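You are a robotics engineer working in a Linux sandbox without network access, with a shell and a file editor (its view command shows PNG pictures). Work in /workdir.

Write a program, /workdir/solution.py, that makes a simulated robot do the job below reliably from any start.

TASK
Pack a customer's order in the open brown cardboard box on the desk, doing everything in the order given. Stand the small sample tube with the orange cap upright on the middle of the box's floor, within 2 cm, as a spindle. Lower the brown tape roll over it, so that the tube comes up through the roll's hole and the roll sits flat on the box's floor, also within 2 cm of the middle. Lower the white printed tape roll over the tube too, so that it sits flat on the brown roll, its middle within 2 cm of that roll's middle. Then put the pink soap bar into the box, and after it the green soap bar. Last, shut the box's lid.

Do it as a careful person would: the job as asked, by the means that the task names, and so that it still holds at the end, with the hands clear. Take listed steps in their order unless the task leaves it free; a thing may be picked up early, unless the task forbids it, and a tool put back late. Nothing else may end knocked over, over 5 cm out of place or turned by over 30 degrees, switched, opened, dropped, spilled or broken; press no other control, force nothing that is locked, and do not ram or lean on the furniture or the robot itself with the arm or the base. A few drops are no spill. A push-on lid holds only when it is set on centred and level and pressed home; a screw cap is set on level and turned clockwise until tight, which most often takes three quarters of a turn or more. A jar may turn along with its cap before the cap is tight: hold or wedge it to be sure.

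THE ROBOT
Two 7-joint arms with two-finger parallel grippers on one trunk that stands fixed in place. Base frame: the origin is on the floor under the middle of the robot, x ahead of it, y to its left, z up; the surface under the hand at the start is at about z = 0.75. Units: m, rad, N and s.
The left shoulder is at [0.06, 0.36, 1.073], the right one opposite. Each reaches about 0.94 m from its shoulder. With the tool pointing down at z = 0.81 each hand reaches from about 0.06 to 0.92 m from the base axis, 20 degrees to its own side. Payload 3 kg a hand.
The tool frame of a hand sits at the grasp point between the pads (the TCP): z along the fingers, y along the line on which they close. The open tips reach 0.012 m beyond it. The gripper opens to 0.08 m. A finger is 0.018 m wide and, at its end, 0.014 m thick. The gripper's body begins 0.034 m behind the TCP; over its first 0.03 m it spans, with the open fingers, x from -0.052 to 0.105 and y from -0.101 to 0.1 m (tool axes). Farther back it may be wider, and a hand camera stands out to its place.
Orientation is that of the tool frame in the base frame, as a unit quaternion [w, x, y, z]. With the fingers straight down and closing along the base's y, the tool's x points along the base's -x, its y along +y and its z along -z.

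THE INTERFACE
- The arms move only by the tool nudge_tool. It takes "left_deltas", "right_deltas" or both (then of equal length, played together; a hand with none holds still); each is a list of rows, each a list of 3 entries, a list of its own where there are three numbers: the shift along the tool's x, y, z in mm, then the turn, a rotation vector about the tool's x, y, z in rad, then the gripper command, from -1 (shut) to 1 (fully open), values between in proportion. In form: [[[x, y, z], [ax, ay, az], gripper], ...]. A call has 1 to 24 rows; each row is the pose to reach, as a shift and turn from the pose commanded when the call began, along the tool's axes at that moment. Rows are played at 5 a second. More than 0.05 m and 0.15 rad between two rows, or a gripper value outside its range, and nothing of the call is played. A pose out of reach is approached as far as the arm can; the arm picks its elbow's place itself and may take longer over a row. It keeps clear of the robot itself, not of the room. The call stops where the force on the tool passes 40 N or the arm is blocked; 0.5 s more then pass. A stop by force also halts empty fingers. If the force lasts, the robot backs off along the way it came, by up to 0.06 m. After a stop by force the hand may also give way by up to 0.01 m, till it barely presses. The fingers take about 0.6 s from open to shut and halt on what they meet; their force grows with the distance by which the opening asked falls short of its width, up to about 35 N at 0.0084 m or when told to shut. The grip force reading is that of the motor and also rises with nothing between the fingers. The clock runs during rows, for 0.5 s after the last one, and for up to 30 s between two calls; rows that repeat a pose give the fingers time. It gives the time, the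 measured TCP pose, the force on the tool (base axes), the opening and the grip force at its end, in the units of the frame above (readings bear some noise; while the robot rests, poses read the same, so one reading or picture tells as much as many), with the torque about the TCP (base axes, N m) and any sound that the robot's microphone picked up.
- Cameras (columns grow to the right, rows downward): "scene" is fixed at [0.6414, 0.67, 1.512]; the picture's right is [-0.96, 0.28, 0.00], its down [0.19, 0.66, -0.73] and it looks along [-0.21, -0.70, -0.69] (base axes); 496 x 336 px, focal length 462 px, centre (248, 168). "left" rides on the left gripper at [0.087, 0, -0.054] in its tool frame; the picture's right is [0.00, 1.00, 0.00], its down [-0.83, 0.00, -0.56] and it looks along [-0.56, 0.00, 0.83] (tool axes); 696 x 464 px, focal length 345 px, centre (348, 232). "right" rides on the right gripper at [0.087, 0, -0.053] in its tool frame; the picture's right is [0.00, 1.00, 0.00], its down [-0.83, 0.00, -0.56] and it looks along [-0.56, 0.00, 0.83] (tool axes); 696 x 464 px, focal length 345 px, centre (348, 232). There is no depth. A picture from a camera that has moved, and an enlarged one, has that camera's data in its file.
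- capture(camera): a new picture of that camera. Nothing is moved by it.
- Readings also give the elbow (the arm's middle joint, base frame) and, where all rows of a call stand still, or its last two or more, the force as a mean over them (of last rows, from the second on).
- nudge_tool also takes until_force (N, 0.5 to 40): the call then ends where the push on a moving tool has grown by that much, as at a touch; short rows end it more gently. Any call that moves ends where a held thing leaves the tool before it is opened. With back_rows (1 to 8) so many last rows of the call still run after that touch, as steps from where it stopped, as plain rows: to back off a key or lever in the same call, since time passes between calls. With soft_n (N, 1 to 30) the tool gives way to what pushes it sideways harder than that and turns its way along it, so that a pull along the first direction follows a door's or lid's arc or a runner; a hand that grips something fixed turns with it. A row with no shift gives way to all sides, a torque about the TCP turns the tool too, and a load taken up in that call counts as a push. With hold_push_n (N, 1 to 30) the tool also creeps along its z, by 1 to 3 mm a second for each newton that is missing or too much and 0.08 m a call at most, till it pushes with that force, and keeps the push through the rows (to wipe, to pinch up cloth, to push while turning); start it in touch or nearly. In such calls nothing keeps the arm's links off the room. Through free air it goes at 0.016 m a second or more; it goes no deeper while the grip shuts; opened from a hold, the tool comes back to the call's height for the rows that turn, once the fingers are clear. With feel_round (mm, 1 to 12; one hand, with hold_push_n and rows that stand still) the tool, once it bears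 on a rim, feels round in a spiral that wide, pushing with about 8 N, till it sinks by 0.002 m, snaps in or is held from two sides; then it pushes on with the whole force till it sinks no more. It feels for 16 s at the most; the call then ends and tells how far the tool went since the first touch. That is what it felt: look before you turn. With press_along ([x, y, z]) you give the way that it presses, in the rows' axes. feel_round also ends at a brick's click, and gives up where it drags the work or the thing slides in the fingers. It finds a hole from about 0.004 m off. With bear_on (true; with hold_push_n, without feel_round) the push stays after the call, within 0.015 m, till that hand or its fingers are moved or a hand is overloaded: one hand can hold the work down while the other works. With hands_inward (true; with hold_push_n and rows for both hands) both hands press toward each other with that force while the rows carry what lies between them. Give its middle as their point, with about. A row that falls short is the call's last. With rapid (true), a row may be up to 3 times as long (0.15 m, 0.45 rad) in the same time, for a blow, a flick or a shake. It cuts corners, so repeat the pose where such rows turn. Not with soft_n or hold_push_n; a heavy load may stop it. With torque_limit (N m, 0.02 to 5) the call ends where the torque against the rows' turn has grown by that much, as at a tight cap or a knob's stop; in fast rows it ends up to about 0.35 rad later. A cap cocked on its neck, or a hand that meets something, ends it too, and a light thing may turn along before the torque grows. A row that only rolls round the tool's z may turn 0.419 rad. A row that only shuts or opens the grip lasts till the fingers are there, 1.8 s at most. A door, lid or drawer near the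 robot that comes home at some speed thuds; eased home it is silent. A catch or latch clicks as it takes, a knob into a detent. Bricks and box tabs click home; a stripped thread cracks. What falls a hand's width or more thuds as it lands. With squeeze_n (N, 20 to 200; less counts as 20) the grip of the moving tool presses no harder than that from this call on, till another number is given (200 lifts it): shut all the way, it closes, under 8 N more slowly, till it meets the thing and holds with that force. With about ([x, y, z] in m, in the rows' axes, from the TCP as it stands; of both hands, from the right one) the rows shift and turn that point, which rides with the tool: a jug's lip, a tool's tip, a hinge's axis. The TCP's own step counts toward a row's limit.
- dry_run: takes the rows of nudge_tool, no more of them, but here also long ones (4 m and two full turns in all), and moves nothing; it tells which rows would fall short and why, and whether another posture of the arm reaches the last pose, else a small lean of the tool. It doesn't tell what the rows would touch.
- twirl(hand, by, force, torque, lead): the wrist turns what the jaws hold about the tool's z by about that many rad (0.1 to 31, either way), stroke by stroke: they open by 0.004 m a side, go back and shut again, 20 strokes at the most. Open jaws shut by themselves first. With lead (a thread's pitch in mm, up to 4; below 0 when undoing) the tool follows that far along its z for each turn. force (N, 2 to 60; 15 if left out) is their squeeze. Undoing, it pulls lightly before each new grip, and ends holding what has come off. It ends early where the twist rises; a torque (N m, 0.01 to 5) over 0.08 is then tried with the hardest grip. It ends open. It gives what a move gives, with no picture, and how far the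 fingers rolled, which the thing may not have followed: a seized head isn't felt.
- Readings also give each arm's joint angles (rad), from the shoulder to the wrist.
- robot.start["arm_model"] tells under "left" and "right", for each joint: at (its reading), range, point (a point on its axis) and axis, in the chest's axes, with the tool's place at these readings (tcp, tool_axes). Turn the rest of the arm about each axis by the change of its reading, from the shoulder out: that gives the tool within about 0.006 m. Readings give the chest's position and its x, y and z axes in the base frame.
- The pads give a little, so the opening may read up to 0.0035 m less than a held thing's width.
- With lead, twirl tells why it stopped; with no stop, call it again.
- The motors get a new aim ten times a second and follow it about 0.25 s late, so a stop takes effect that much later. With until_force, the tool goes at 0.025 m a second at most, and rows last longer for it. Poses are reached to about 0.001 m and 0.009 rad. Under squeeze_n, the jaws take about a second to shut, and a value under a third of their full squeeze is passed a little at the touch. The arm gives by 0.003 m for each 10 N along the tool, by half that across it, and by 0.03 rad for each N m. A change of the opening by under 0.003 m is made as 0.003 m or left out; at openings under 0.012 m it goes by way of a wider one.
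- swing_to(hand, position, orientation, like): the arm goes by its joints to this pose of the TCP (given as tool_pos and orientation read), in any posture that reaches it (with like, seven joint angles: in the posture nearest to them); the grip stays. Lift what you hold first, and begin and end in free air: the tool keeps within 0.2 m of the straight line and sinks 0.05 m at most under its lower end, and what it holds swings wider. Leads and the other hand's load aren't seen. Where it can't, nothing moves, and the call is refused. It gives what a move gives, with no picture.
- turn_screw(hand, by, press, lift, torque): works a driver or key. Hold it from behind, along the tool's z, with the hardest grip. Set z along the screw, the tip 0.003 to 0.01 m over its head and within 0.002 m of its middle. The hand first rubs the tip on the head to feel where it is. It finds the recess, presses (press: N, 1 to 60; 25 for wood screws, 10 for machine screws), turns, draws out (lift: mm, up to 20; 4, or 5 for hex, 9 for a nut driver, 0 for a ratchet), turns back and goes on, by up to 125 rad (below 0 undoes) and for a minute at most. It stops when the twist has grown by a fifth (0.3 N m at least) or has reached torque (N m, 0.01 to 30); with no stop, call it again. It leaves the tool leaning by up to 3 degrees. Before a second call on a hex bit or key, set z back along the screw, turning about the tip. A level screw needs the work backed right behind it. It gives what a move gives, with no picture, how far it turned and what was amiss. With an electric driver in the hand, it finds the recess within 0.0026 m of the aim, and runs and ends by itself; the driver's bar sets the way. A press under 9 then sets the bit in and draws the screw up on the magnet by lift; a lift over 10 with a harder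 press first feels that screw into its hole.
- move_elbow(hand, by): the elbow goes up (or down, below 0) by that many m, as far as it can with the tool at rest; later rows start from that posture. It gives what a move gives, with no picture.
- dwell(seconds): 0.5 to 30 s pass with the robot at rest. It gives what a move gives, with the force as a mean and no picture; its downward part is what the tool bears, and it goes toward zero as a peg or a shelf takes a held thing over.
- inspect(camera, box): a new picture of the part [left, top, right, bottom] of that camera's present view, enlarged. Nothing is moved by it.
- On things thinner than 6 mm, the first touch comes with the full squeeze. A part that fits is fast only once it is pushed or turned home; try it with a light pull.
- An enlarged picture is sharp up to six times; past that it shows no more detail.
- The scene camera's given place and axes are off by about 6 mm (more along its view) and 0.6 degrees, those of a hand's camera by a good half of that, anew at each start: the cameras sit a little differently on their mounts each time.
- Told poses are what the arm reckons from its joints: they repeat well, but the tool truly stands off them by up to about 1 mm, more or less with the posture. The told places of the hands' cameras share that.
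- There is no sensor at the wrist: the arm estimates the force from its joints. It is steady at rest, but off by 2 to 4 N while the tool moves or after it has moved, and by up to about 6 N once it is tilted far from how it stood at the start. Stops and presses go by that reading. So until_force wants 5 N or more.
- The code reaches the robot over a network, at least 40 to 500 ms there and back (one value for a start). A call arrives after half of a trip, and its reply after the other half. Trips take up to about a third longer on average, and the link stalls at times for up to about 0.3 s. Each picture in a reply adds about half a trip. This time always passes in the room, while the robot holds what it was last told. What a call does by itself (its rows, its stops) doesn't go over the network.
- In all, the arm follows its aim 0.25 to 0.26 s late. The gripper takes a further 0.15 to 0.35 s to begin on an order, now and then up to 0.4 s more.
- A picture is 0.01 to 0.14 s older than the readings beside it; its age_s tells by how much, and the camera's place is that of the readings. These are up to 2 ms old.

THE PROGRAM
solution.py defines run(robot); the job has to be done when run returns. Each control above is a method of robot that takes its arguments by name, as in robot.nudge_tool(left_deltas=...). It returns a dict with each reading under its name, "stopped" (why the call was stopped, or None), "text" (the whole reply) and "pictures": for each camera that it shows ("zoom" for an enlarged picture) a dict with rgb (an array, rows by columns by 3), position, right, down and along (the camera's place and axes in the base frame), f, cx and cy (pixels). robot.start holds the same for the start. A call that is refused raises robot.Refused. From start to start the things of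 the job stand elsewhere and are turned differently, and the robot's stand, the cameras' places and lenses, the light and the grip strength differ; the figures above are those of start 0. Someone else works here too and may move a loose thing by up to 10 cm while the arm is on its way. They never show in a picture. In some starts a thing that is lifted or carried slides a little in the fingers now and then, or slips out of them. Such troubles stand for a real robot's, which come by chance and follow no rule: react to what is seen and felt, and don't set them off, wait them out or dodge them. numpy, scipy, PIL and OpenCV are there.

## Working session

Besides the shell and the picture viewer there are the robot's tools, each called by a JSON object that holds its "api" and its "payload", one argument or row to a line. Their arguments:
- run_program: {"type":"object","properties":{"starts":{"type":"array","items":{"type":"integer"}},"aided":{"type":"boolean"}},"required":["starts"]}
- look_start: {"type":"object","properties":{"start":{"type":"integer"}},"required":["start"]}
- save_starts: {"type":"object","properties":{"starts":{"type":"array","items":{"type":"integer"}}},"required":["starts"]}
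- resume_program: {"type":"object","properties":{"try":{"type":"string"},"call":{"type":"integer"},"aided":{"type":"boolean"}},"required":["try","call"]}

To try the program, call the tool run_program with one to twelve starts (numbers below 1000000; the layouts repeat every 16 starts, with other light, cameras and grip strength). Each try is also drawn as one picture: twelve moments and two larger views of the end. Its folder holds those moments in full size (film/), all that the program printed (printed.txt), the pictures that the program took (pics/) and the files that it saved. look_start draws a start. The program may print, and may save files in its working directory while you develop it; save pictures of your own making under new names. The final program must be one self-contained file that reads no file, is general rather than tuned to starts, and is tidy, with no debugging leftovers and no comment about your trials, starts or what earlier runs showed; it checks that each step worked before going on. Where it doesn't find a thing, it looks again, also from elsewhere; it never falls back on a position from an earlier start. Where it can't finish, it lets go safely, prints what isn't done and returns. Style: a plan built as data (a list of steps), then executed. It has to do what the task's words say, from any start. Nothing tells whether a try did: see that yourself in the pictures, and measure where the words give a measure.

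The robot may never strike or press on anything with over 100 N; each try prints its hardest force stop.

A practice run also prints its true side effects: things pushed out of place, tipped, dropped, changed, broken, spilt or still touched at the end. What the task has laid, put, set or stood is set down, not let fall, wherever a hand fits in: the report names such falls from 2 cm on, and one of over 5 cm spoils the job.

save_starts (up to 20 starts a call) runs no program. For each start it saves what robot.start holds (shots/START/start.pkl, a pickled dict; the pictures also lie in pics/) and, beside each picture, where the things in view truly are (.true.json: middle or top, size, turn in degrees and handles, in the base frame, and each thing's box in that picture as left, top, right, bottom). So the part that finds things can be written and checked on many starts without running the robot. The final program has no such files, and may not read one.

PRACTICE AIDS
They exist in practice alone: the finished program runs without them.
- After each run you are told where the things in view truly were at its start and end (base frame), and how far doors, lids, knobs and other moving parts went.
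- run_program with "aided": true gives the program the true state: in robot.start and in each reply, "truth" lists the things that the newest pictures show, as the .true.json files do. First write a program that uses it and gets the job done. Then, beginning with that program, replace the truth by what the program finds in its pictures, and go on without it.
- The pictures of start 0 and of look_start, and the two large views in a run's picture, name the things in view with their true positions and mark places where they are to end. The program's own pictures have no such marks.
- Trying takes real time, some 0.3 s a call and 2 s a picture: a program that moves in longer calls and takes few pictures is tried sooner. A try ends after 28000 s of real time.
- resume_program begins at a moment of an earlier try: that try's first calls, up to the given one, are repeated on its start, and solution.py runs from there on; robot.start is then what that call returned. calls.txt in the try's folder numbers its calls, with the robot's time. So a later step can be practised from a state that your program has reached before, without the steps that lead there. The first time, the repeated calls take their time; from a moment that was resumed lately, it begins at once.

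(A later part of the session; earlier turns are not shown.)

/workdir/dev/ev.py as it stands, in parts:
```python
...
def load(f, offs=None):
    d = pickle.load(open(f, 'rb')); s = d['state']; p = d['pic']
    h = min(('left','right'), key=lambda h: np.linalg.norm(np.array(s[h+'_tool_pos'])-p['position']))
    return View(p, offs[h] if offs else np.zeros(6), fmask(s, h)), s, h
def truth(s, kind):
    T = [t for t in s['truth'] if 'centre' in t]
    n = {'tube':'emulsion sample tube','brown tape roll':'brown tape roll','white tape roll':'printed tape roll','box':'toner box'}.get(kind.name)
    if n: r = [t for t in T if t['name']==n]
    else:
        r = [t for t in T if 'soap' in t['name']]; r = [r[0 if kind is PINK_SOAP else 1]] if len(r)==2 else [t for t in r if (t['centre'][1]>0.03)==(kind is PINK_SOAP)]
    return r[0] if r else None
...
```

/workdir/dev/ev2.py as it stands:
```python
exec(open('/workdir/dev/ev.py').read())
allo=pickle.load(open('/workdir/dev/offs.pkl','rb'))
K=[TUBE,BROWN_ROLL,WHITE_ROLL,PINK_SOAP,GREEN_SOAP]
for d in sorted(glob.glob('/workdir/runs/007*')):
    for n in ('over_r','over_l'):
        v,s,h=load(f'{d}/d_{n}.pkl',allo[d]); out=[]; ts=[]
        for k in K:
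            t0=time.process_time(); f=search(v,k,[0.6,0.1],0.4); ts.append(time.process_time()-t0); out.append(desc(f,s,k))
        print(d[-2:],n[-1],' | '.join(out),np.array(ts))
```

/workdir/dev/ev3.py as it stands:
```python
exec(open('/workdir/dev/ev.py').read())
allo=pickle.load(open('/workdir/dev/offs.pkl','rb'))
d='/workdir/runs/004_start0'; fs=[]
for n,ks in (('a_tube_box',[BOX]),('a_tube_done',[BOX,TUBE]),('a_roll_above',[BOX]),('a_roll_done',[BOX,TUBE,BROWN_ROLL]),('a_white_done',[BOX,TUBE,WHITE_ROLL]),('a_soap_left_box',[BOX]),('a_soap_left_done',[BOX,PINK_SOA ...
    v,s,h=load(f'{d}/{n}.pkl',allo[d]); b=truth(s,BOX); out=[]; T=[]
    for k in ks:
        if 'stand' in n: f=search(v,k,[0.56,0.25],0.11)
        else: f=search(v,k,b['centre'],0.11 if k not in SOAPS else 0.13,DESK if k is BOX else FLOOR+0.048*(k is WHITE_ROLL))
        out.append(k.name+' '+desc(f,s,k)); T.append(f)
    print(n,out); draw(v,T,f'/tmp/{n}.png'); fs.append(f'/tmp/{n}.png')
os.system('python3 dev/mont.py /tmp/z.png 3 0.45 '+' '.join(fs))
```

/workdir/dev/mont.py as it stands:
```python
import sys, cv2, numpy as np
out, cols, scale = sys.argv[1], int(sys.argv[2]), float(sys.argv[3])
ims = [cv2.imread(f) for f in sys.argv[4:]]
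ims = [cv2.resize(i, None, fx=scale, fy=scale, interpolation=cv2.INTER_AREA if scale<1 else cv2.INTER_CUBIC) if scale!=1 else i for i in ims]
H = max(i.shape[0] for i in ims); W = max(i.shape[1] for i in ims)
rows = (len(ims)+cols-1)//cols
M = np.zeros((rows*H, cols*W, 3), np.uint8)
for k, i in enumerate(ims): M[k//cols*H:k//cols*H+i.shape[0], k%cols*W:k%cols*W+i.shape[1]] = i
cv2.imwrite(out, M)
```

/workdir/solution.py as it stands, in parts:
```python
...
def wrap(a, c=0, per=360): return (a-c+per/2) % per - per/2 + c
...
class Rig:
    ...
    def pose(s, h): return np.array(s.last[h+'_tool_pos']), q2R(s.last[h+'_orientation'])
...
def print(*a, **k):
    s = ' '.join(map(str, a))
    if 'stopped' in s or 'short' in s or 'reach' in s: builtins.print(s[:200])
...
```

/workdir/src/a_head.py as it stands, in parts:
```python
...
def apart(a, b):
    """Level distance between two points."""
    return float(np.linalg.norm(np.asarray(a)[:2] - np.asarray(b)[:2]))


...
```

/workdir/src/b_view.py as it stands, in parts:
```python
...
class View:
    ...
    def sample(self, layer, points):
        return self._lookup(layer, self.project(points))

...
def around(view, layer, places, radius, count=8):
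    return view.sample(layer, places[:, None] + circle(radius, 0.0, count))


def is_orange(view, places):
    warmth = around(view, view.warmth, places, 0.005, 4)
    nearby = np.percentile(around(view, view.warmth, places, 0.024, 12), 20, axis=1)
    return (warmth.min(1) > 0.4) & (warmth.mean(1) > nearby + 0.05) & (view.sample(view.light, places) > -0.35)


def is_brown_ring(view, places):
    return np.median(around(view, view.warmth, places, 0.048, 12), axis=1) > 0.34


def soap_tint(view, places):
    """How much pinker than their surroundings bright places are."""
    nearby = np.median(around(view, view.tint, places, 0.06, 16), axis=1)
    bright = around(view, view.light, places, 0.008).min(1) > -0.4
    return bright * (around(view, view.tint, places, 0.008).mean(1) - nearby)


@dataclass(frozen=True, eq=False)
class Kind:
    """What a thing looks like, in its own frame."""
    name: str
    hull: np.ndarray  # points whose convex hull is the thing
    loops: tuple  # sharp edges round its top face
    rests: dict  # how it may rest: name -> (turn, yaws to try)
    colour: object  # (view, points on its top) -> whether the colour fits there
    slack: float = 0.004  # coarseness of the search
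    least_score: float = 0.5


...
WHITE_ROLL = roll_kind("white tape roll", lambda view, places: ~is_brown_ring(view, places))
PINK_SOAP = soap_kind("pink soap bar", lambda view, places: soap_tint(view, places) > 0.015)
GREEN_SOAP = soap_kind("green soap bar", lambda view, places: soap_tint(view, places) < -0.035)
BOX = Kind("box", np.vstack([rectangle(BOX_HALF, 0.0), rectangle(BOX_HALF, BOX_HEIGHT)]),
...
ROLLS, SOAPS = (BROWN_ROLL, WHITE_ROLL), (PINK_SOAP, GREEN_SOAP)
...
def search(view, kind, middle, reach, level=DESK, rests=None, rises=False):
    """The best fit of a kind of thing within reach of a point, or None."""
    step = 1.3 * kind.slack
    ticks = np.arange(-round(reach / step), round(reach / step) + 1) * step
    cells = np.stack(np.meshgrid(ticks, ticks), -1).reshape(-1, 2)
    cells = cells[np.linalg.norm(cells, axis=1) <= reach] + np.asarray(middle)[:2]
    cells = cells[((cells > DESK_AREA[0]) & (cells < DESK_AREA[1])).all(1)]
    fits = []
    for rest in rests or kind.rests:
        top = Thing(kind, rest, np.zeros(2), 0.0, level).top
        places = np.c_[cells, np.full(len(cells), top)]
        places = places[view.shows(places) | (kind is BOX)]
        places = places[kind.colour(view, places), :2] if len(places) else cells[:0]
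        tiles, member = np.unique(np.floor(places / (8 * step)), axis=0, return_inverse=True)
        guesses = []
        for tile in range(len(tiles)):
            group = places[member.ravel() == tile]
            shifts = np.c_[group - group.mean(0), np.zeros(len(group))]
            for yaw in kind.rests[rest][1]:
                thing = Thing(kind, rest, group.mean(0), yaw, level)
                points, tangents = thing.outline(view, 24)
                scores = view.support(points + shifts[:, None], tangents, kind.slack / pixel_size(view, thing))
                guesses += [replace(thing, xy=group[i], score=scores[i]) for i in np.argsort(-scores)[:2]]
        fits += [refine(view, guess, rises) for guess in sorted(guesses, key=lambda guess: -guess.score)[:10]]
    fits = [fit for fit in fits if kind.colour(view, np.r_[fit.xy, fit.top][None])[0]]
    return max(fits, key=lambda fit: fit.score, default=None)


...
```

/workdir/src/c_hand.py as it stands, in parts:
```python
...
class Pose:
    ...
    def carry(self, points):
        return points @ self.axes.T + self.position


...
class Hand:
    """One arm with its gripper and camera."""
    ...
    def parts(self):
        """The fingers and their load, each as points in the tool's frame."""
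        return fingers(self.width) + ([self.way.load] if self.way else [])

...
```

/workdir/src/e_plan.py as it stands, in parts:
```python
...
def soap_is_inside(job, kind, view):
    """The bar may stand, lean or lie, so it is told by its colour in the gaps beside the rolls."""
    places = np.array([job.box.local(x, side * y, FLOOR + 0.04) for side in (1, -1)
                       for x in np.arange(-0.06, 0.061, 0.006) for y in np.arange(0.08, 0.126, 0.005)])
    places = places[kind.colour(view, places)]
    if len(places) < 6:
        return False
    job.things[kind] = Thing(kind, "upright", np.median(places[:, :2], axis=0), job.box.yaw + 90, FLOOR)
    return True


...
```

View /tmp/z.png

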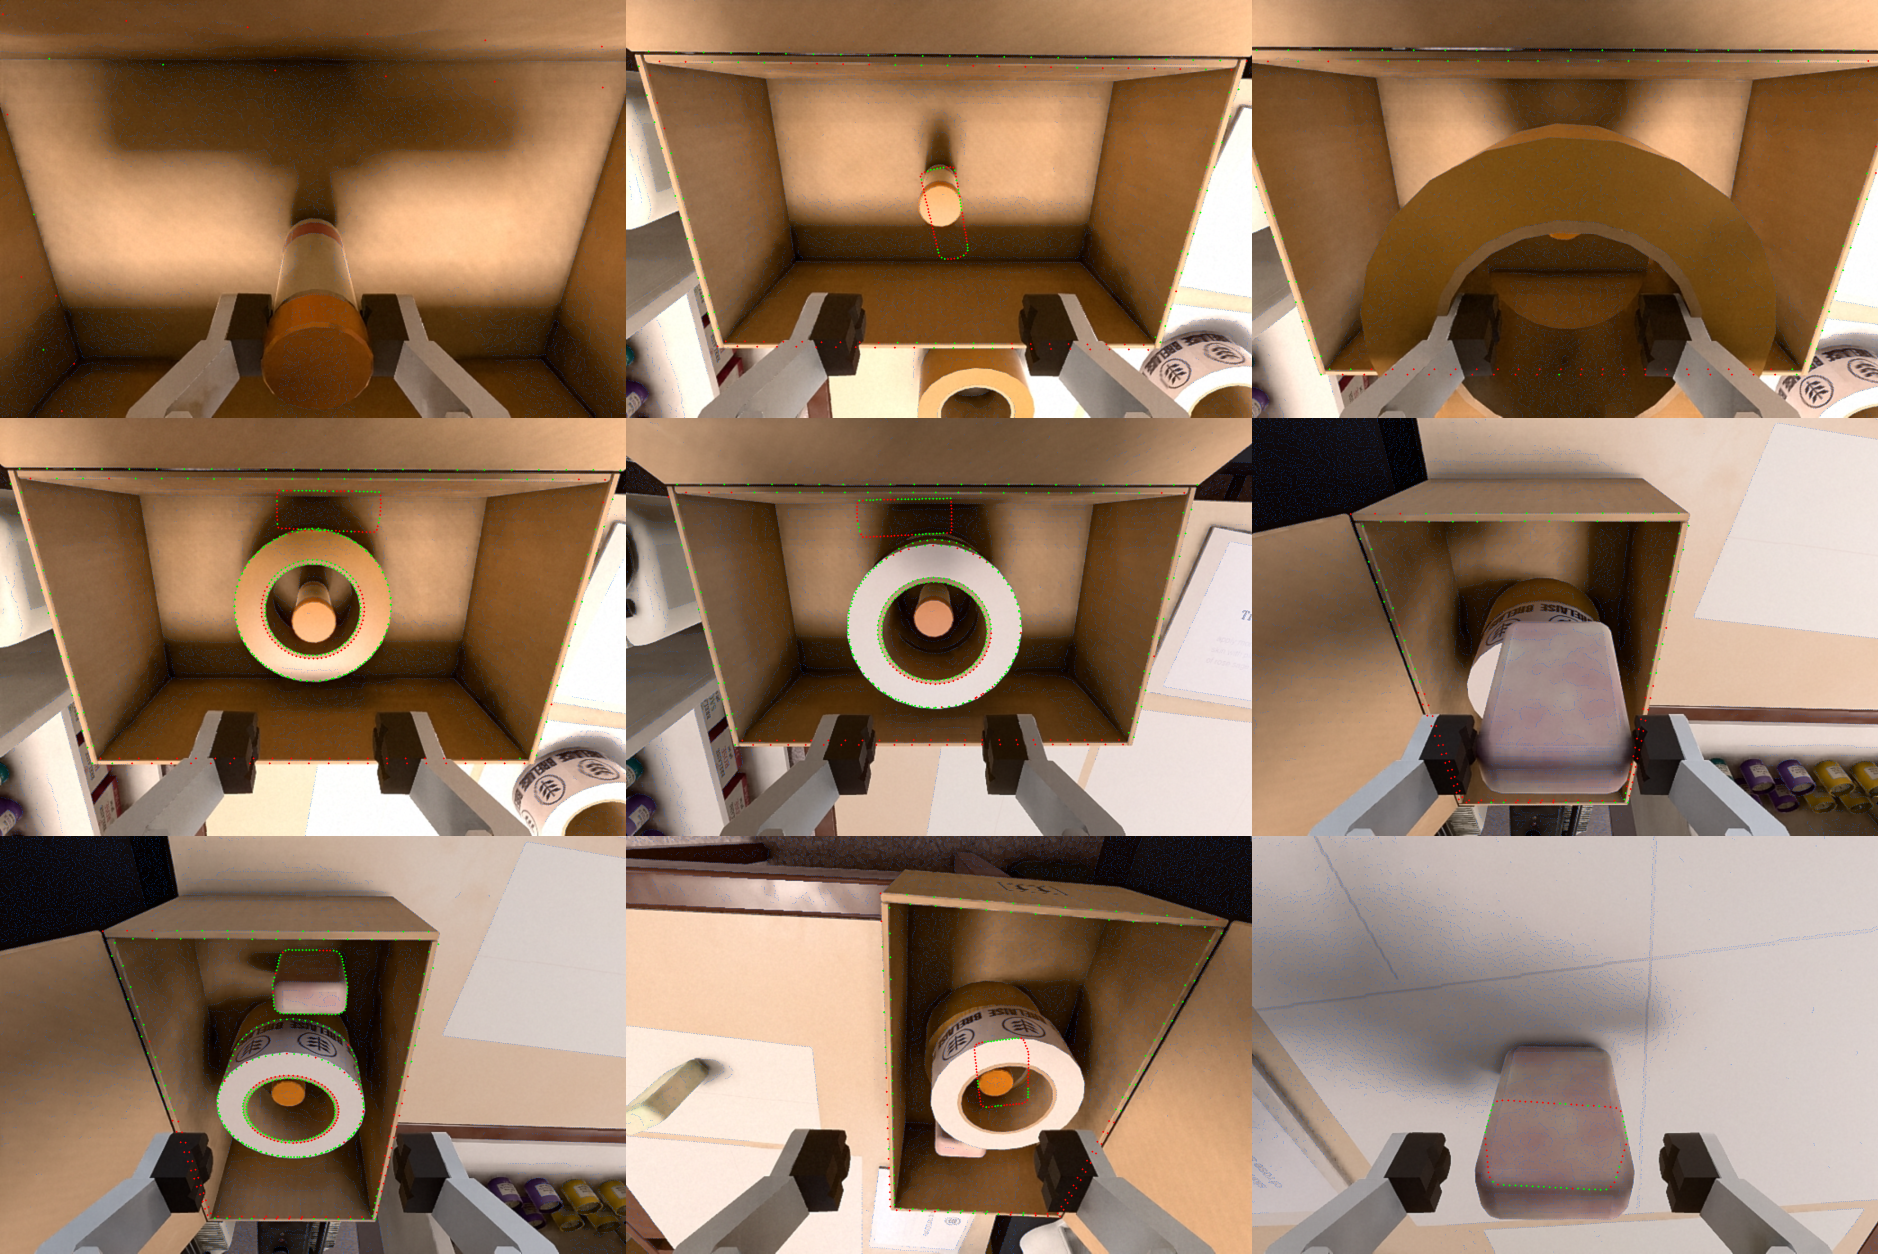

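```bash
cd /workdir; python3 - <<'E'
s=open('src/b_view.py').read()
a=s.index('def is_orange('); b=s.index('def is_brown_ring')
s=s[:a]+'''def is_cap(view, places):
    """Whether places are warm, not dark, and unlike their surroundings; glare may pale the orange."""
    contrast = 0.0
    for layer, weight in ((view.warmth, 1.0), (view.light, 1.0), (view.tint, 3.0)):
        nearby = around(view, layer, places, 0.024, 12)
        contrast += weight * np.abs(nearby - view.sample(layer, places)[:, None])
    warm = around(view, view.warmth, places, 0.005, 4).min(1) > 0.3
    return warm & (np.median(contrast, axis=1) > 0.12) & (view.sample(view.light, places) > -0.6)


'''+s[b:]
s=s.replace("is_orange","is_cap").replace(".min(1) > -0.4",".min(1) > -0.6")
open('src/b_view.py','w').write(s)
E
python3 dev/ev3.py; python3 dev/ev2.py
```

```text
a_tube_box ['box upr s=0.10 [14.1 99.7] -2.7']
a_tube_done ['box upr s=0.66 [-0.6 -0.7] -0.6', 'tube upr s=0.71 [-0.2 -0.7]']
a_roll_above ['box upr s=0.76 [-0.6 -0.8] 0.1']
a_roll_done ['box upr s=0.69 [-1.1 -1. ] -0.1', 'tube upr s=0.81 [-0.1 -0.8]', 'brown tape roll upr s=0.65 [-0.4 -0.5]']
a_white_done ['box upr s=0.70 [-0.1  0.1] -0.1', 'tube upr s=0.85 [1.3 0.1]', 'white tape roll upr s=0.66 [ 1.1 -0. ]']
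a_soap_left_box ['box upr s=0.67 [-0.9 -1.3] -0.0']
a_soap_left_done ['box upr s=0.67 [-0.2 -0.5] -0.0', 'pink soap bar upr s=0.75 [-0.6 -0.7] -2.7', 'white tape roll upr s=0.58 [-0.7 -2.5]']
a_soap_right_done ['box upr s=0.69 [ 0.2 -0.6] 0.1', 'green soap bar upr s=0.19 [-317.7 -179.4] 73.4']
a_soap_left_stand ['pink soap bar upr s=0.56 [-2.5 -7. ] 7.8']
18 r upr s=0.60 [ 0.1 -0.2] | upr s=0.72 [0.6 1. ] | upr s=0.50 [-1.1  1.2] | lyi s=0.56 [  70.2 -142.9] 88.3 | lyi s=0.54 [2.3 0.5] -0.4 [3.6 0.5 0.5 3.  1.5]
18 l upr s=0.65 [-0.4  1.1] | upr s=0.75 [-0.2  0.8] | upr s=0.61 [-0.9  1. ] | lyi s=0.72 [0.4 1.1] 0.2 | lyi s=0.29 [-4.  -0.2] -0.7 [3.  0.3 0.5 1.4 1.5]
19 r upr s=0.67 [0.1 0.7] | upr s=0.73 [0.5 0.9] | upr s=0.51 [-1.3  3.5] | lyi s=0.52 [ 77.4 -83.3] -31.6 | lyi s=0.63 [1.6 1.5] -0.9 [4.2 0.4 0.4 2.2 1.6]
19 l upr s=0.67 [-0.5  0. ] | upr s=0.73 [-0.7 -0.3] | upr s=0.53 [-0.6  0.8] | lyi s=0.52 [-2.2 -1.5] 3.5 | lyi s=0.58 [0.1 0.8] -0.8 [3.4 0.3 0.6 1.8 1.8]
20 r upr s=0.64 [0.8 0.4] | upr s=0.78 [1.2 1. ] | upr s=0.48 [0.6 1.7] | lyi s=0.52 [  68.9 -144.4] -77.9 | lyi s=0.67 [1.8 0.8] -0.6 [2.9 0.3 0.6 1.9 1.3]
20 l upr s=0.69 [ 0.4 -1. ] | upr s=0.84 [ 0.2 -2.3] | upr s=0.64 [ 0.6 -0.6] | lyi s=0.78 [ 1.6 -1.3] 0.1 | lyi s=0.65 [ 1.7 -3. ] -0.0 [2.4 0.2 0.7 1.6 1.5]
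21 r upr s=0.64 [ 0.4 -0.3] | upr s=0.69 [ 0.2 -1. ] | upr s=0.22 [  2.1 -37.2] | lyi s=0.36 [72.8 45.9] -29.4 | lyi s=0.53 [-0.5 -2.6] -0.2 [2.6 0.3 0.6 2.4 1.2]
21 l upr s=0.69 [-0.2  0.1] | upr s=0.78 [ 0.4 -0.7] | upr s=0.64 [0.5 1.5] | lyi s=0.44 [ 2.3 -1. ] 1.0 | on  s=0.33 [116.4 269.3] 43.8 [2.7 0.2 0.6 1.3 1.3]
23 r upr s=0.72 [-1.4 -0.5] | upr s=0.75 [-0.9  0.4] | upr s=0.25 [ 305.3 -386.8] | lyi s=0.60 [-1.6  0.2] -0.1 | lyi s=0.66 [-0.7  0.8] 0.6 [1.1 0.1 0.7 1.3 1.4]
23 l upr s=0.69 [0.8 1.5] | upr s=0.81 [1.2 0.9] | upr s=0.70 [-0.   1.3] | lyi s=0.61 [1.7 0.7] 1.2 | on  s=0.23 [109.9 286.1] 33.3 [1.1 0.2 0.8 1.2 1.6]
25 r upr s=0.67 [1.2 0.6] | upr s=0.73 [ 0.9 -0.5] | upr s=0.22 [ 286.9 -390.8] | lyi s=0.73 [ 1.8 -0.2] -0.9 | lyi s=0.51 [ 1.7 -2.1] -0.6 [1.7 0.2 0.6 2.2 1.1]
25 l upr s=0.69 [ 0.  -0.3] | upr s=0.83 [ 0.2 -0.7] | upr s=0.68 [-0.3  0.4] | lyi s=0.83 [ 0.2 -0.5] 0.6 | lyi s=0.35 [ 2.  -0.5] 0.7 [2.3 0.2 0.7 1.6 1.4]
29 r upr s=0.66 [0.3 1. ] | upr s=0.75 [-0.2  0.4] | upr s=0.52 [0.8 1.3] | lyi s=0.52 [  67.1 -143.4] -89.0 | lyi s=0.78 [ 1.4 -0.1] 1.0 [1.3 0.1 0.6 1.4 1.5]
29 l upr s=0.64 [ 0.8 -0.4] | upr s=0.85 [ 0.4 -1.1] | upr s=0.76 [ 0.1 -0.2] | lyi s=0.80 [ 1.1 -0. ] 0.7 | lyi s=0.58 [ 1.5 -0.6] 1.3 [1.1 0.1 0.7 1.1 1.7]
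31 r upr s=0.68 [ 0.2 -0.6] | upr s=0.83 [-0.3 -0.4] | upr s=0.23 [ 306.6 -389.5] | lyi s=0.78 [-0.1 -0.4] -0.1 | lyi s=0.78 [ 0.7 -0.4] 0.2 [2.7 0.3 0.5 2.1 1.5]
31 l upr s=0.64 [2.7 2.1] | upr s=0.78 [3.3 2.1] | upr s=0.61 [0.7 2.3] | lyi s=0.81 [2.  1.4] 0.6 | on  s=0.32 [137. 273.] -1.4 [2.3 0.2 0.7 1.7 1.5]
```

```bash
cd /workdir; cat > /tmp/d6.py <<'E'
exec(open('/workdir/dev/ev.py').read())
allo=pickle.load(open('/workdir/dev/offs.pkl','rb'))
np.set_printoptions(precision=2)
for d in sorted(glob.glob('/workdir/runs/007*')):
    out=[]
    for n,k in (('over_r',PINK_SOAP),('over_l',PINK_SOAP),('pink',PINK_SOAP),('over_r',GREEN_SOAP),('green',GREEN_SOAP),('over_r',None)):
        v,s,h=load(f'{d}/d_{n}.pkl',allo[d])
        if k:
            t=truth(s,k)
            if not t: continue
            P=np.array([[*t['centre'][:2],0.774]])
        else: P=np.array([[0.795,0.0,0.774]])
        out.append(f"{np.array([around(v,v.warmth,P,0.008).mean(),around(v,v.light,P,0.008).min(),soap_tint(v,P)[0]])}")
    print(d[-2:],*out)
E
python3 /tmp/d6.py
```

```text
18 [ 0.47 -1.24  0.  ] [0.21 0.01 0.05] [ 0.33 -0.07  0.07] [ 0.25  0.01 -0.14] [ 0.32  0.14 -0.13] [ 0.49 -0.48  0.08]
19 [0.25 0.07 0.03] [0.26 0.07 0.06] [ 0.26 -0.08  0.08] [ 0.25  0.07 -0.13] [ 0.24 -0.12 -0.13] [ 0.54 -0.48  0.08]
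20 [ 0.48 -1.37 -0.  ] [0.15 0.02 0.05] [ 0.24 -0.15  0.07] [ 0.18  0.02 -0.11] [ 0.25 -0.34 -0.15] [ 0.38 -0.5   0.05]
21 [ 0.09  0.   -0.03] [0.19 0.02 0.05] [ 0.31 -0.09  0.08] [ 0.06  0.   -0.04] [ 0.25 -0.23 -0.15] [ 0.36 -0.44  0.04]
23 [0.15 0.18 0.07] [0.06 0.12 0.02] [ 0.12 -0.06  0.11] [ 0.09  0.14 -0.13] [ 0.06 -0.07 -0.15] [ 0.34 -0.59  0.08]
25 [0.18 0.01 0.07] [ 0.26 -0.02  0.07] [ 0.3  -0.27  0.09] [ 0.1   0.08 -0.11] [ 0.13  0.09 -0.13] [ 0.28 -0.38  0.08]
29 [ 0.31 -1.76  0.  ] [0.11 0.01 0.05] [ 0.2  -0.04  0.07] [ 0.09  0.05 -0.09] [ 0.12 -0.04 -0.11] [ 0.29 -0.46  0.04]
31 [ 0.23 -0.    0.06] [ 0.26 -0.13  0.08] [0.21 0.   0.06] [ 0.18  0.   -0.09] [ 0.26 -0.06 -0.13] [ 0.42 -0.47  0.04]
```

```bash
cd /workdir; python3 - <<'E'
s=open('src/b_view.py').read()
a=s.index('def soap_tint('); b=s.index('@dataclass(frozen=True, eq=False)\nclass Kind')
s=s[:a]+'''def is_pastel(view, places, least_tint):
    """How well places pass for soap: bright, and pinker (or greener, below 0) than their surroundings."""
    tint = around(view, view.tint, places, 0.008).mean(1) - np.median(around(view, view.tint, places, 0.06, 16), 1)
    light = around(view, view.light, places, 0.008).min(1)
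    return (tint / least_tint > 1) * (light > -0.6) * np.minimum(1.0, 1.1 + light)


'''+s[b:]
s=s.replace("soap_tint(view, places) > 0.015","is_pastel(view, places, 0.015)").replace("soap_tint(view, places) < -0.035","is_pastel(view, places, -0.035)")
s=s.replace("-> whether the colour fits there","-> how well the colour fits there, 0 to 1")
s=s.replace("places[kind.colour(view, places), :2]","places[kind.colour(view, places) > 0, :2]")
s=s.replace("    fits = [fit for fit in fits if kind.colour(view, np.r_[fit.xy, fit.top][None])[0]]\n","    fits = [replace(fit, score=fit.score * kind.colour(view, np.r_[fit.xy, fit.top][None])[0]) for fit in fits]\n")
open('src/b_view.py','w').write(s)
s=open('src/e_plan.py').read()
s=s.replace("places[kind.colour(view, places)]","places[kind.colour(view, places) > 0]")
open('src/e_plan.py','w').write(s)
E
cat > dev/wrap.py <<'E'


# ================================================================ development logging
import pickle as _pk, time as _time
_LOG = {"n": 0, "truth": None, "t": 0.0}
_NAMES = {"tube": "emulsion sample tube", "brown tape roll": "brown tape roll", "white tape roll": "printed tape roll", "box": "toner box"}
def _truth(kind, xy):
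    T = [t for t in _LOG["truth"] or [] if "centre" in t and (t["name"] == _NAMES.get(kind.name) or (kind in SOAPS and "soap" in t["name"]))]
    return min(T, key=lambda t: apart(t["centre"], xy), default=None)
class _Spy:
    def __init__(self, robot): self._r = robot; self.start = robot.start; self.Refused = robot.Refused
    def __getattr__(self, name):
        def call(**kw):
            o = getattr(self._r, name)(**kw)
            _LOG["t"] = o.get("t", _LOG["t"])
            if name == "capture": _LOG["truth"] = o.get("truth"); _LOG["pic"] = o["pictures"][kw["camera"]]
            if name == "dry_run" and "every row is in reach" not in o["text"]: print("    dry:", o["text"][:300].replace("\n", " "))
            if name == "nudge_tool":
                h = "left" if "left_deltas" in kw else "right"
                heard = [l for l in o["text"].split("\n") if "heard" in l]
                if o["stopped"] or heard or "squeeze_n" in kw:
                    print(f"    [{o['t']:.0f}] {h[0]} {np.round(o[h+'_tool_pos'], 4)} w={o[h+'_grip_width']} F={o[h+'_force']} {(o['stopped'] or '')[:45]} {heard or ''}")
            return o
        return call
_look = Hand.look
def _look2(self):
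    had = self.camera_offset is not None
    v = _look(self); _LOG["n"] += 1; v.n = _LOG["n"]
    if not had: print("    calibrated", self.name, None if self.camera_offset is None else np.round(self.camera_offset*1000, 1))
    _pk.dump({"pic": v.told, "offset": self.camera_offset, "hidden": [self.pose.carry(p) for p in self.parts()], "truth": _LOG["truth"], "pose": (self.name, self.position, self.pose.yaw, self.pose.tilt, self.width)}, open(f"v{v.n:03d}.pkl", "wb"))
    return v
Hand.look = _look2
_search = search
def search(view, kind, middle, reach, level=DESK, rests=None, rises=False):
    f = _search(view, kind, middle, reach, level, rests, rises)
    if f is None: print(f"    v{view.n} {kind.name[:5]} none"); return f
    t = _truth(kind, f.xy); e = ""
    if t: e = f"err {np.round((f.xy - t['centre'][:2])*1000, 1)} z {t['foot_top_z']} tilt {t['tilt']}"
    print(f"    v{view.n} {kind.name[:5]} {f.rest[:3]} s={f.score:.2f} {np.round(f.xy, 3)} yaw {f.yaw:.0f} {e}")
    return f
_choose = Job.choose
def _choose2(self, thing):
    t0 = _time.process_time(); w = _choose(self, thing)
    print(f"  [{_LOG['t']:.0f}] way {thing.kind.name[:5]} {w.hand.name} grip {np.round(w.grip.position, 3)} {wrap(w.grip.yaw):.0f}/{w.grip.tilt:.0f} -> {np.round(w.goal.position, 3)} {wrap(w.goal.yaw):.0f}/{w.goal.tilt:.0f} cpu {_time.process_time()-t0:.1f}")
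    return w
Job.choose = _choose2
_run = run
def run(robot):
    _run(_Spy(robot)); print(f"END t={_LOG['t']:.0f} cpu={_time.process_time():.0f}")
E
cat > build.sh <<'E'
#!/bin/bash
cd /workdir; cat src/*.py > solution.py
[ "$1" = dev ] && cat dev/wrap.py >> solution.py
python3 -m pyflakes solution.py 2>/dev/null | head; python3 -c "import ast;ast.parse(open('solution.py').read())"; wc -l solution.py
E
chmod +x build.sh; ./build.sh dev; python3 dev/ev2.py | cut -d'|' -f4,5
```

```text
1098 solution.py
 lyi s=0.34 [  70.2 -142.9] 88.3 | lyi s=0.54 [2.3 0.5] -0.4 [3.9 0.4 0.4 2.5 2.3]
 lyi s=0.72 [0.4 1.1] 0.2 | lyi s=0.29 [-4.  -0.2] -0.7 [4.3 0.5 0.7 1.9 1.8]
 lyi s=0.45 [-1.6  1.2] 2.9 | lyi s=0.63 [1.6 1.5] -0.9 [4.8 0.4 0.4 2.7 1.8]
 lyi s=0.52 [-2.2 -1.5] 3.5 | lyi s=0.58 [0.1 0.8] -0.8 [3.4 0.3 0.6 1.8 1.8]
 lyi s=0.30 [  68.9 -144.4] -77.9 | lyi s=0.67 [1.8 0.8] -0.6 [2.9 0.3 0.5 1.9 1.3]
 lyi s=0.78 [ 1.6 -1.3] 0.1 | lyi s=0.65 [ 1.7 -3. ] -0.0 [2.7 0.2 0.7 1.6 1.5]
 lyi s=0.19 [72.8 45.9] -29.4 | lyi s=0.53 [-0.5 -2.6] -0.2 [2.7 0.3 0.6 2.5 1.4]
 lyi s=0.44 [ 2.3 -1. ] 1.0 | on  s=0.27 [-269.6  -76.1] 29.2 [2.5 0.2 0.6 1.2 1.3]
 lyi s=0.60 [-1.6  0.2] -0.1 | lyi s=0.66 [-0.7  0.8] 0.6 [1.1 0.1 0.7 1.6 1.4]
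 lyi s=0.61 [1.7 0.7] 1.2 | upr s=0.20 [-174.9  129.9] -13.0 [1.1 0.2 0.8 1.3 1.7]
 lyi s=0.73 [ 1.8 -0.2] -0.9 | lyi s=0.51 [ 1.7 -2.1] -0.6 [1.9 0.2 0.7 2.2 1.1]
 lyi s=0.83 [ 0.2 -0.5] 0.6 | lyi s=0.35 [ 2.  -0.5] 0.7 [2.6 0.3 1.1 2.9 1.5]
 lyi s=0.33 [  67.1 -143.4] -89.0 | lyi s=0.78 [ 1.4 -0.1] 1.0 [1.3 0.1 0.6 1.4 1.4]
 lyi s=0.80 [ 1.1 -0. ] 0.7 | lyi s=0.58 [ 1.5 -0.6] 1.3 [1.1 0.1 0.7 1.1 1.7]
 lyi s=0.78 [-0.1 -0.4] -0.1 | lyi s=0.78 [ 0.7 -0.4] 0.2 [2.7 0.3 0.5 1.9 1.4]
 lyi s=0.79 [2.  1.4] 0.6 | on  s=0.22 [137. 273.] -1.4 [2.1 0.2 0.7 1.6 1.5]
```

{"api": "run_program", "payload": {
  "starts": [33],
  "aided": true
}}

```text
start 33: the program ran to its end; ended at 198 s after 72 calls; force stops 0; side effects: tape roll is still touched; picture: runs/008_start33/film.png
truly, at the start (base frame, m): emulsion sample tube middle [0.486, 0.077, 0.788], turned -59.0 degrees; brown tape roll middle [0.527, -0.077, 0.774], turned 46.0 degrees; printed tape roll middle [0.523, 0.227, 0.774], turned -76.0 degrees; unstamped soap bar middle [0.675, 0.102, 0.762], turned -152.0 degrees; toner box middle [0.288, -0.098, 0.806], turned 92.0 degrees; unstamped soap bar middle [0.679, -0.086, 0.762], turned -2.0 degrees; toner box lid middle [0.157, -0.102, 0.94], turned to 120.0 degrees (shut 0.0, open 130.0)
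truly, at the end (base frame, m): emulsion sample tube middle [0.29, -0.097, 0.791], turned -60.0 degrees; brown tape roll middle [0.429, 0.46, 1.127], turned 43.0 degrees; printed tape roll middle [0.523, 0.227, 0.774], turned -76.0 degrees; unstamped soap bar middle [0.675, 0.102, 0.762], turned -152.0 degrees; toner box middle [0.288, -0.098, 0.806], turned 92.0 degrees; unstamped soap bar middle [0.679, -0.086, 0.762], turned -2.0 degrees; toner box lid middle [0.157, -0.102, 0.94], turned to 120.0 degrees (shut 0.0, open 130.0); large white wrapping sheet middle [0.622, 0.455, 0.75], its own corners [[0.766, 0.069, 0.75], [0.837, 0.806, 0.75], [0.478, 0.84, 0.751], [0.407, 0.104, 0.75]], 100% lying open
truly, parts that move: toner box lid turns from 0 (shut) to 130 (open) degrees: 120 at the start, 120 to 120 on the way, 120 at the end
uble with 'stand the tube on the middle of the box's floor': no hand can get at the tube.
    v15 box upr s=0.47 [ 0.286 -0.097] yaw 1 err [-1.5  1.1] z [0.75, 0.863] tilt 0
    v15 tube lyi s=0.44 [ 0.192 -0.183] yaw 91 err [-97.8 -86. ] z [0.754, 0.829] tilt 0
    v16 box upr s=0.51 [ 0.287 -0.097] yaw 2 err [-0.9  1.2] z [0.75, 0.863] tilt 0
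    v16 tube lyi s=0.47 [ 0.192 -0.159] yaw 92 err [-97.9 -62.2] z [0.754, 0.829] tilt 0
Trouble with 'stand the tube on the middle of the box's floor': no hand can get at the tube.
    v17 box upr s=0.49 [ 0.287 -0.097] yaw 2 err [-0.9  1.2] z [0.75, 0.863] tilt 0
    v17 tube lyi s=0.47 [ 0.194 -0.212] yaw 271 err [ -96.4 -115.2] z [0.754, 0.829] tilt 0
    v18 box upr s=0.47 [ 0.287 -0.097] yaw 2 err [-1.3  1.1] z [0.75, 0.863] tilt 0
    v18 tube lyi s=0.42 [ 0.193 -0.185] yaw 91 err [-97.4 -87.7] z [0.754, 0.829] tilt 0
Trouble with 'stand the tube on the middle of the box's floor': no hand can get at the tube.
    v19 box upr s=0.49 [ 0.287 -0.097] yaw 2 err [-1.3  1.3] z [0.75, 0.863] tilt 0
    v19 tube lyi s=0.40 [ 0.192 -0.182] yaw 91 err [-97.5 -84.8] z [0.754, 0.829] tilt 0
    v20 box upr s=0.49 [ 0.287 -0.097] yaw 2 err [-1.2  1.1] z [0.75, 0.863] tilt 0
    v20 tube lyi s=0.46 [ 0.193 -0.18 ] yaw 92 err [-97.4 -82.8] z [0.754, 0.829] tilt 0
Trouble with 'stand the tube on the middle of the box's floor': no hand can get at the tube.
    v21 box upr s=0.48 [ 0.287 -0.097] yaw 2 err [-1.1  1.1] z [0.75, 0.863] tilt 0
    v21 tube lyi s=0.43 [ 0.196 -0.078] yaw 273 err [-93.5  19. ] z [0.754, 0.829] tilt 0
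    v22 box upr s=0.50 [ 0.287 -0.097] yaw 2 err [-0.9  1.2] z [0.75, 0.863] tilt 0
    v22 tube lyi s=0.46 [ 0.191 -0.128] yaw 274 err [-99.  -31.1] z [0.754, 0.829] tilt 0
Trouble with 'stand the tube on the middle of the box's floor': no hand can get at the tube.
    v23 box upr s=0.49 [ 0.287 -0.097] yaw 2 err [-1.1  1.1] z [0.75, 0.863] tilt 0
    v23 tube lyi s=0.42 [ 0.193 -0.2  ] yaw 270 err [ -97.2 -103.3] z [0.754, 0.829] tilt 0
    v24 box upr s=0.46 [ 0.287 -0.097] yaw 2 err [-1.2  1.2] z [0.75, 0.863] tilt 0
    v24 tube lyi s=0.48 [ 0.192 -0.168] yaw 92 err [-97.9 -71. ] z [0.754, 0.829] tilt 0
Not done: stand the tube on the middle of the box's floor.
Not done: lower the brown tape roll over the tube.
Not done: lower the white tape roll onto the brown one.
Not done: put the pink soap bar into the box.
Not done: put the green soap bar into the box.
Not done: shut the lid.
END t=198 cpu=91
```

```bash
cd /workdir; head -60 runs/008_start33/printed.txt | cut -c1-200; cat > dev/pv.py <<'E'
# pv.py run out cols scale n...
import sys,pickle,cv2,numpy as np,glob
d=glob.glob(f'/workdir/runs/{sys.argv[1]}')[0]; cols=int(sys.argv[2]); sc=float(sys.argv[3]); ims=[]
for n in sys.argv[4:]:
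    p=pickle.load(open(f'{d}/v{int(n):03d}.pkl','rb')); im=np.ascontiguousarray(p['pic']['rgb'][...,::-1]); im=cv2.resize(im,None,fx=sc,fy=sc,interpolation=cv2.INTER_AREA if sc<1 else cv2.INTER_CUBIC)
    cv2.putText(im,'v'+n,(5,20),0,0.7,(0,0,255),2); ims.append(im)
while len(ims)%cols: ims.append(ims[0]*0)
cv2.imwrite('/tmp/z.png',np.vstack([np.hstack(ims[i:i+cols]) for i in range(0,len(ims),cols)]))
E
python3 dev/pv.py 008_start33 4 0.65 1 2 3 4 5 6 7 8 9 10 11 12
```

```text
    calibrated right [ 1.4 -1.8  5.8 -0.1  0.5  0.1]
    v1 box upr s=0.49 [ 0.286 -0.097] yaw 2 err [-2.   1.5] z [0.75, 0.863] tilt 0
    v2 box upr s=0.60 [ 0.288 -0.096] yaw 2 err [0.1 1.8] z [0.75, 0.863] tilt 0
    calibrated left [-1.5  0.5 -1.3 -0.3 -0.5  0.1]
    v3 tube upr s=0.52 [0.484 0.076] yaw 0 err [-1.6 -1.1] z [0.75, 0.825] tilt 0
    v4 tube upr s=0.49 [0.488 0.082] yaw 0 err [2.2 5.3] z [0.75, 0.825] tilt 0
    v3 brown upr s=0.79 [ 0.525 -0.078] yaw 0 err [-2. -1.] z [0.75, 0.798] tilt 0
    v4 brown upr s=0.26 [ 0.804 -0.016] yaw 0 err [277.3  61.2] z [0.75, 0.798] tilt 0
    v3 white upr s=0.26 [0.845 0.014] yaw 0 err [ 321.9 -213.1] z [0.75, 0.798] tilt 0
    v4 white upr s=0.80 [0.522 0.227] yaw 0 err [-1.   0.2] z [0.75, 0.798] tilt 0
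    v3 pink  lyi s=0.42 [0.673 0.1  ] yaw 31 err [-1.8 -1.9] z [0.75, 0.774] tilt 0
    v4 pink  lyi s=0.66 [0.674 0.102] yaw 28 err [-1.   0.2] z [0.75, 0.774] tilt 0
    v3 green lyi s=0.80 [ 0.678 -0.086] yaw -2 err [-1.2  0. ] z [0.75, 0.774] tilt 0
    v4 green lyi s=0.51 [ 0.678 -0.085] yaw 176 err [-1.5  1.1] z [0.75, 0.774] tilt 0
  [24] way tube left grip [0.484 0.076 0.815] 2/15 -> [ 0.288 -0.096  0.819] 2/15 cpu 0.1
    v5 brown upr s=0.71 [ 0.525 -0.077] yaw 0 err [-1.7  0.4] z [0.75, 0.798] tilt 0
    v5 white upr s=0.69 [0.522 0.227] yaw 0 err [-0.9  0.3] z [0.75, 0.798] tilt 0
    v5 pink  lyi s=0.33 [0.669 0.099] yaw 25 err [-6.1 -2.7] z [0.75, 0.774] tilt 0
    v5 green on  s=0.18 [ 0.572 -0.069] yaw 73 err [-107.    16.6] z [0.75, 0.774] tilt 0
    v5 tube upr s=0.71 [0.484 0.076] yaw 0 err [-2.  -0.5] z [0.75, 0.825] tilt 0
  [41] way tube left grip [0.484 0.076 0.815] 2/15 -> [ 0.288 -0.096  0.819] 2/15 cpu 0.1
    [50] l [0.4838 0.0771 0.8153] w=0.029 F=[0.4, 0.4, -0.5]  
    v6 box upr s=0.58 [ 0.287 -0.097] yaw 2 err [-0.7  0.6] z [0.75, 0.863] tilt 0
    [66] l [ 0.2878 -0.0962  0.819 ] w=0.029 F=[0.2, 0.7, -1.2] stopped in row 7 (left hand): the force on th 
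    v7 box upr s=0.55 [ 0.287 -0.097] yaw 2 err [-1.2  1.1] z [0.75, 0.863] tilt 0
    v7 tube upr s=0.89 [ 0.289 -0.096] yaw 0 err [-1.1  0.9] z [0.754, 0.829] tilt 0
Done: stand the tube on the middle of the box's floor.
  [70] way brown left grip [ 0.525 -0.077  0.797] 2/15 -> [ 0.287 -0.097  0.801] 2/15 cpu 0.0
    v8 white none
    v8 pink  lyi s=0.35 [0.676 0.102] yaw 27 err [1.2 0.3] z [0.75, 0.774] tilt 0
    v8 green lyi s=0.30 [ 0.672 -0.087] yaw -1 err [-6.5 -0.8] z [0.75, 0.774] tilt 0
    v8 brown upr s=0.82 [ 0.526 -0.077] yaw 0 err [-1.2 -0.5] z [0.75, 0.798] tilt 0
  [77] way brown left grip [ 0.526 -0.077  0.797] 2/15 -> [ 0.287 -0.097  0.801] 2/15 cpu 0.0
    [85] l [ 0.5264 -0.0772  0.7971] w=0.0396 F=[0.6, 1.4, 0.1]  
    v9 tube upr s=0.89 [ 0.289 -0.096] yaw 0 err [-1.   0.8] z [0.754, 0.829] tilt 0
    v10 box upr s=0.69 [ 0.288 -0.097] yaw 2 err [-0.4  1. ] z [0.75, 0.863] tilt 0
    [103] l [ 0.2869 -0.0965  0.801 ] w=0.0405 F=[-0.3, 0.6, 0.4] stopped in row 7 (left hand): the force on th 
    v11 box upr s=0.46 [ 0.287 -0.097] yaw 2 err [-1.1  1. ] z [0.75, 0.863] tilt 0
    v11 brown upr s=0.14 [ 0.245 -0.016] yaw 0 err [-75.4  81.4] z [0.96, 1.044] tilt 13
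    v12 box upr s=0.44 [ 0.287 -0.097] yaw 2 err [-0.7  0.9] z [0.75, 0.863] tilt 0
    v12 brown upr s=0.15 [ 0.246 -0.175] yaw 0 err [-72.9 -98.8] z [0.959, 1.044] tilt 13
    v13 box upr s=0.50 [ 0.287 -0.097] yaw 2 err [-1.   1.3] z [0.75, 0.863] tilt 0
    v13 tube lyi s=0.50 [ 0.189 -0.098] yaw 272 err [-100.9   -0.7] z [0.754, 0.829] tilt 0
    v14 box upr s=0.51 [ 0.288 -0.096] yaw 2 err [-0.5  1.5] z [0.75, 0.863] tilt 0
    v14 tube lyi s=0.42 [ 0.194 -0.177] yaw 91 err [-96.  -79.9] z [0.754, 0.829] tilt 0
Trouble with 'stand the tube on the middle of the box's floor': no hand can get at the tube.
    v15 box upr s=0.47 [ 0.286 -0.097] yaw 1 err [-1.5  1.1] z [0.75, 0.863] tilt 0
    v15 tube lyi s=0.44 [ 0.192 -0.183] yaw 91 err [-97.8 -86. ] z [0.754, 0.829] tilt 0
    v16 box upr s=0.51 [ 0.287 -0.097] yaw 2 err [-0.9  1.2] z [0.75, 0.863] tilt 0
    v16 tube lyi s=0.47 [ 0.192 -0.159] yaw 92 err [-97.9 -62.2] z [0.754, 0.829] tilt 0
Trouble with 'stand the tube on the middle of the box's floor': no hand can get at the tube.
    v17 box upr s=0.49 [ 0.287 -0.097] yaw 2 err [-0.9  1.2] z [0.75, 0.863] tilt 0
    v17 tube lyi s=0.47 [ 0.194 -0.212] yaw 271 err [ -96.4 -115.2] z [0.754, 0.829] tilt 0
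    v18 box upr s=0.47 [ 0.287 -0.097] yaw 2 err [-1.3  1.1] z [0.75, 0.863] tilt 0
    v18 tube lyi s=0.42 [ 0.193 -0.185] yaw 91 err [-97.4 -87.7] z [0.754, 0.829] tilt 0
Trouble with 'stand the tube on the middle of the box's floor': no hand can get at the tube.
    v19 box upr s=0.49 [ 0.287 -0.097] yaw 2 err [-1.3  1.3] z [0.75, 0.863] tilt 0
    v19 tube lyi s=0.40 [ 0.192 -0.182] yaw 91 err [-97.5 -84.8] z [0.754, 0.829] tilt 0
    v20 box upr s=0.49 [ 0.287 -0.097] yaw 2 err [-1.2  1.1] z [0.75, 0.863] tilt 0
    v20 tube lyi s=0.46 [ 0.193 -0.18 ] yaw 92 err [-97.4 -82.8] z [0.754, 0.829] tilt 0
```

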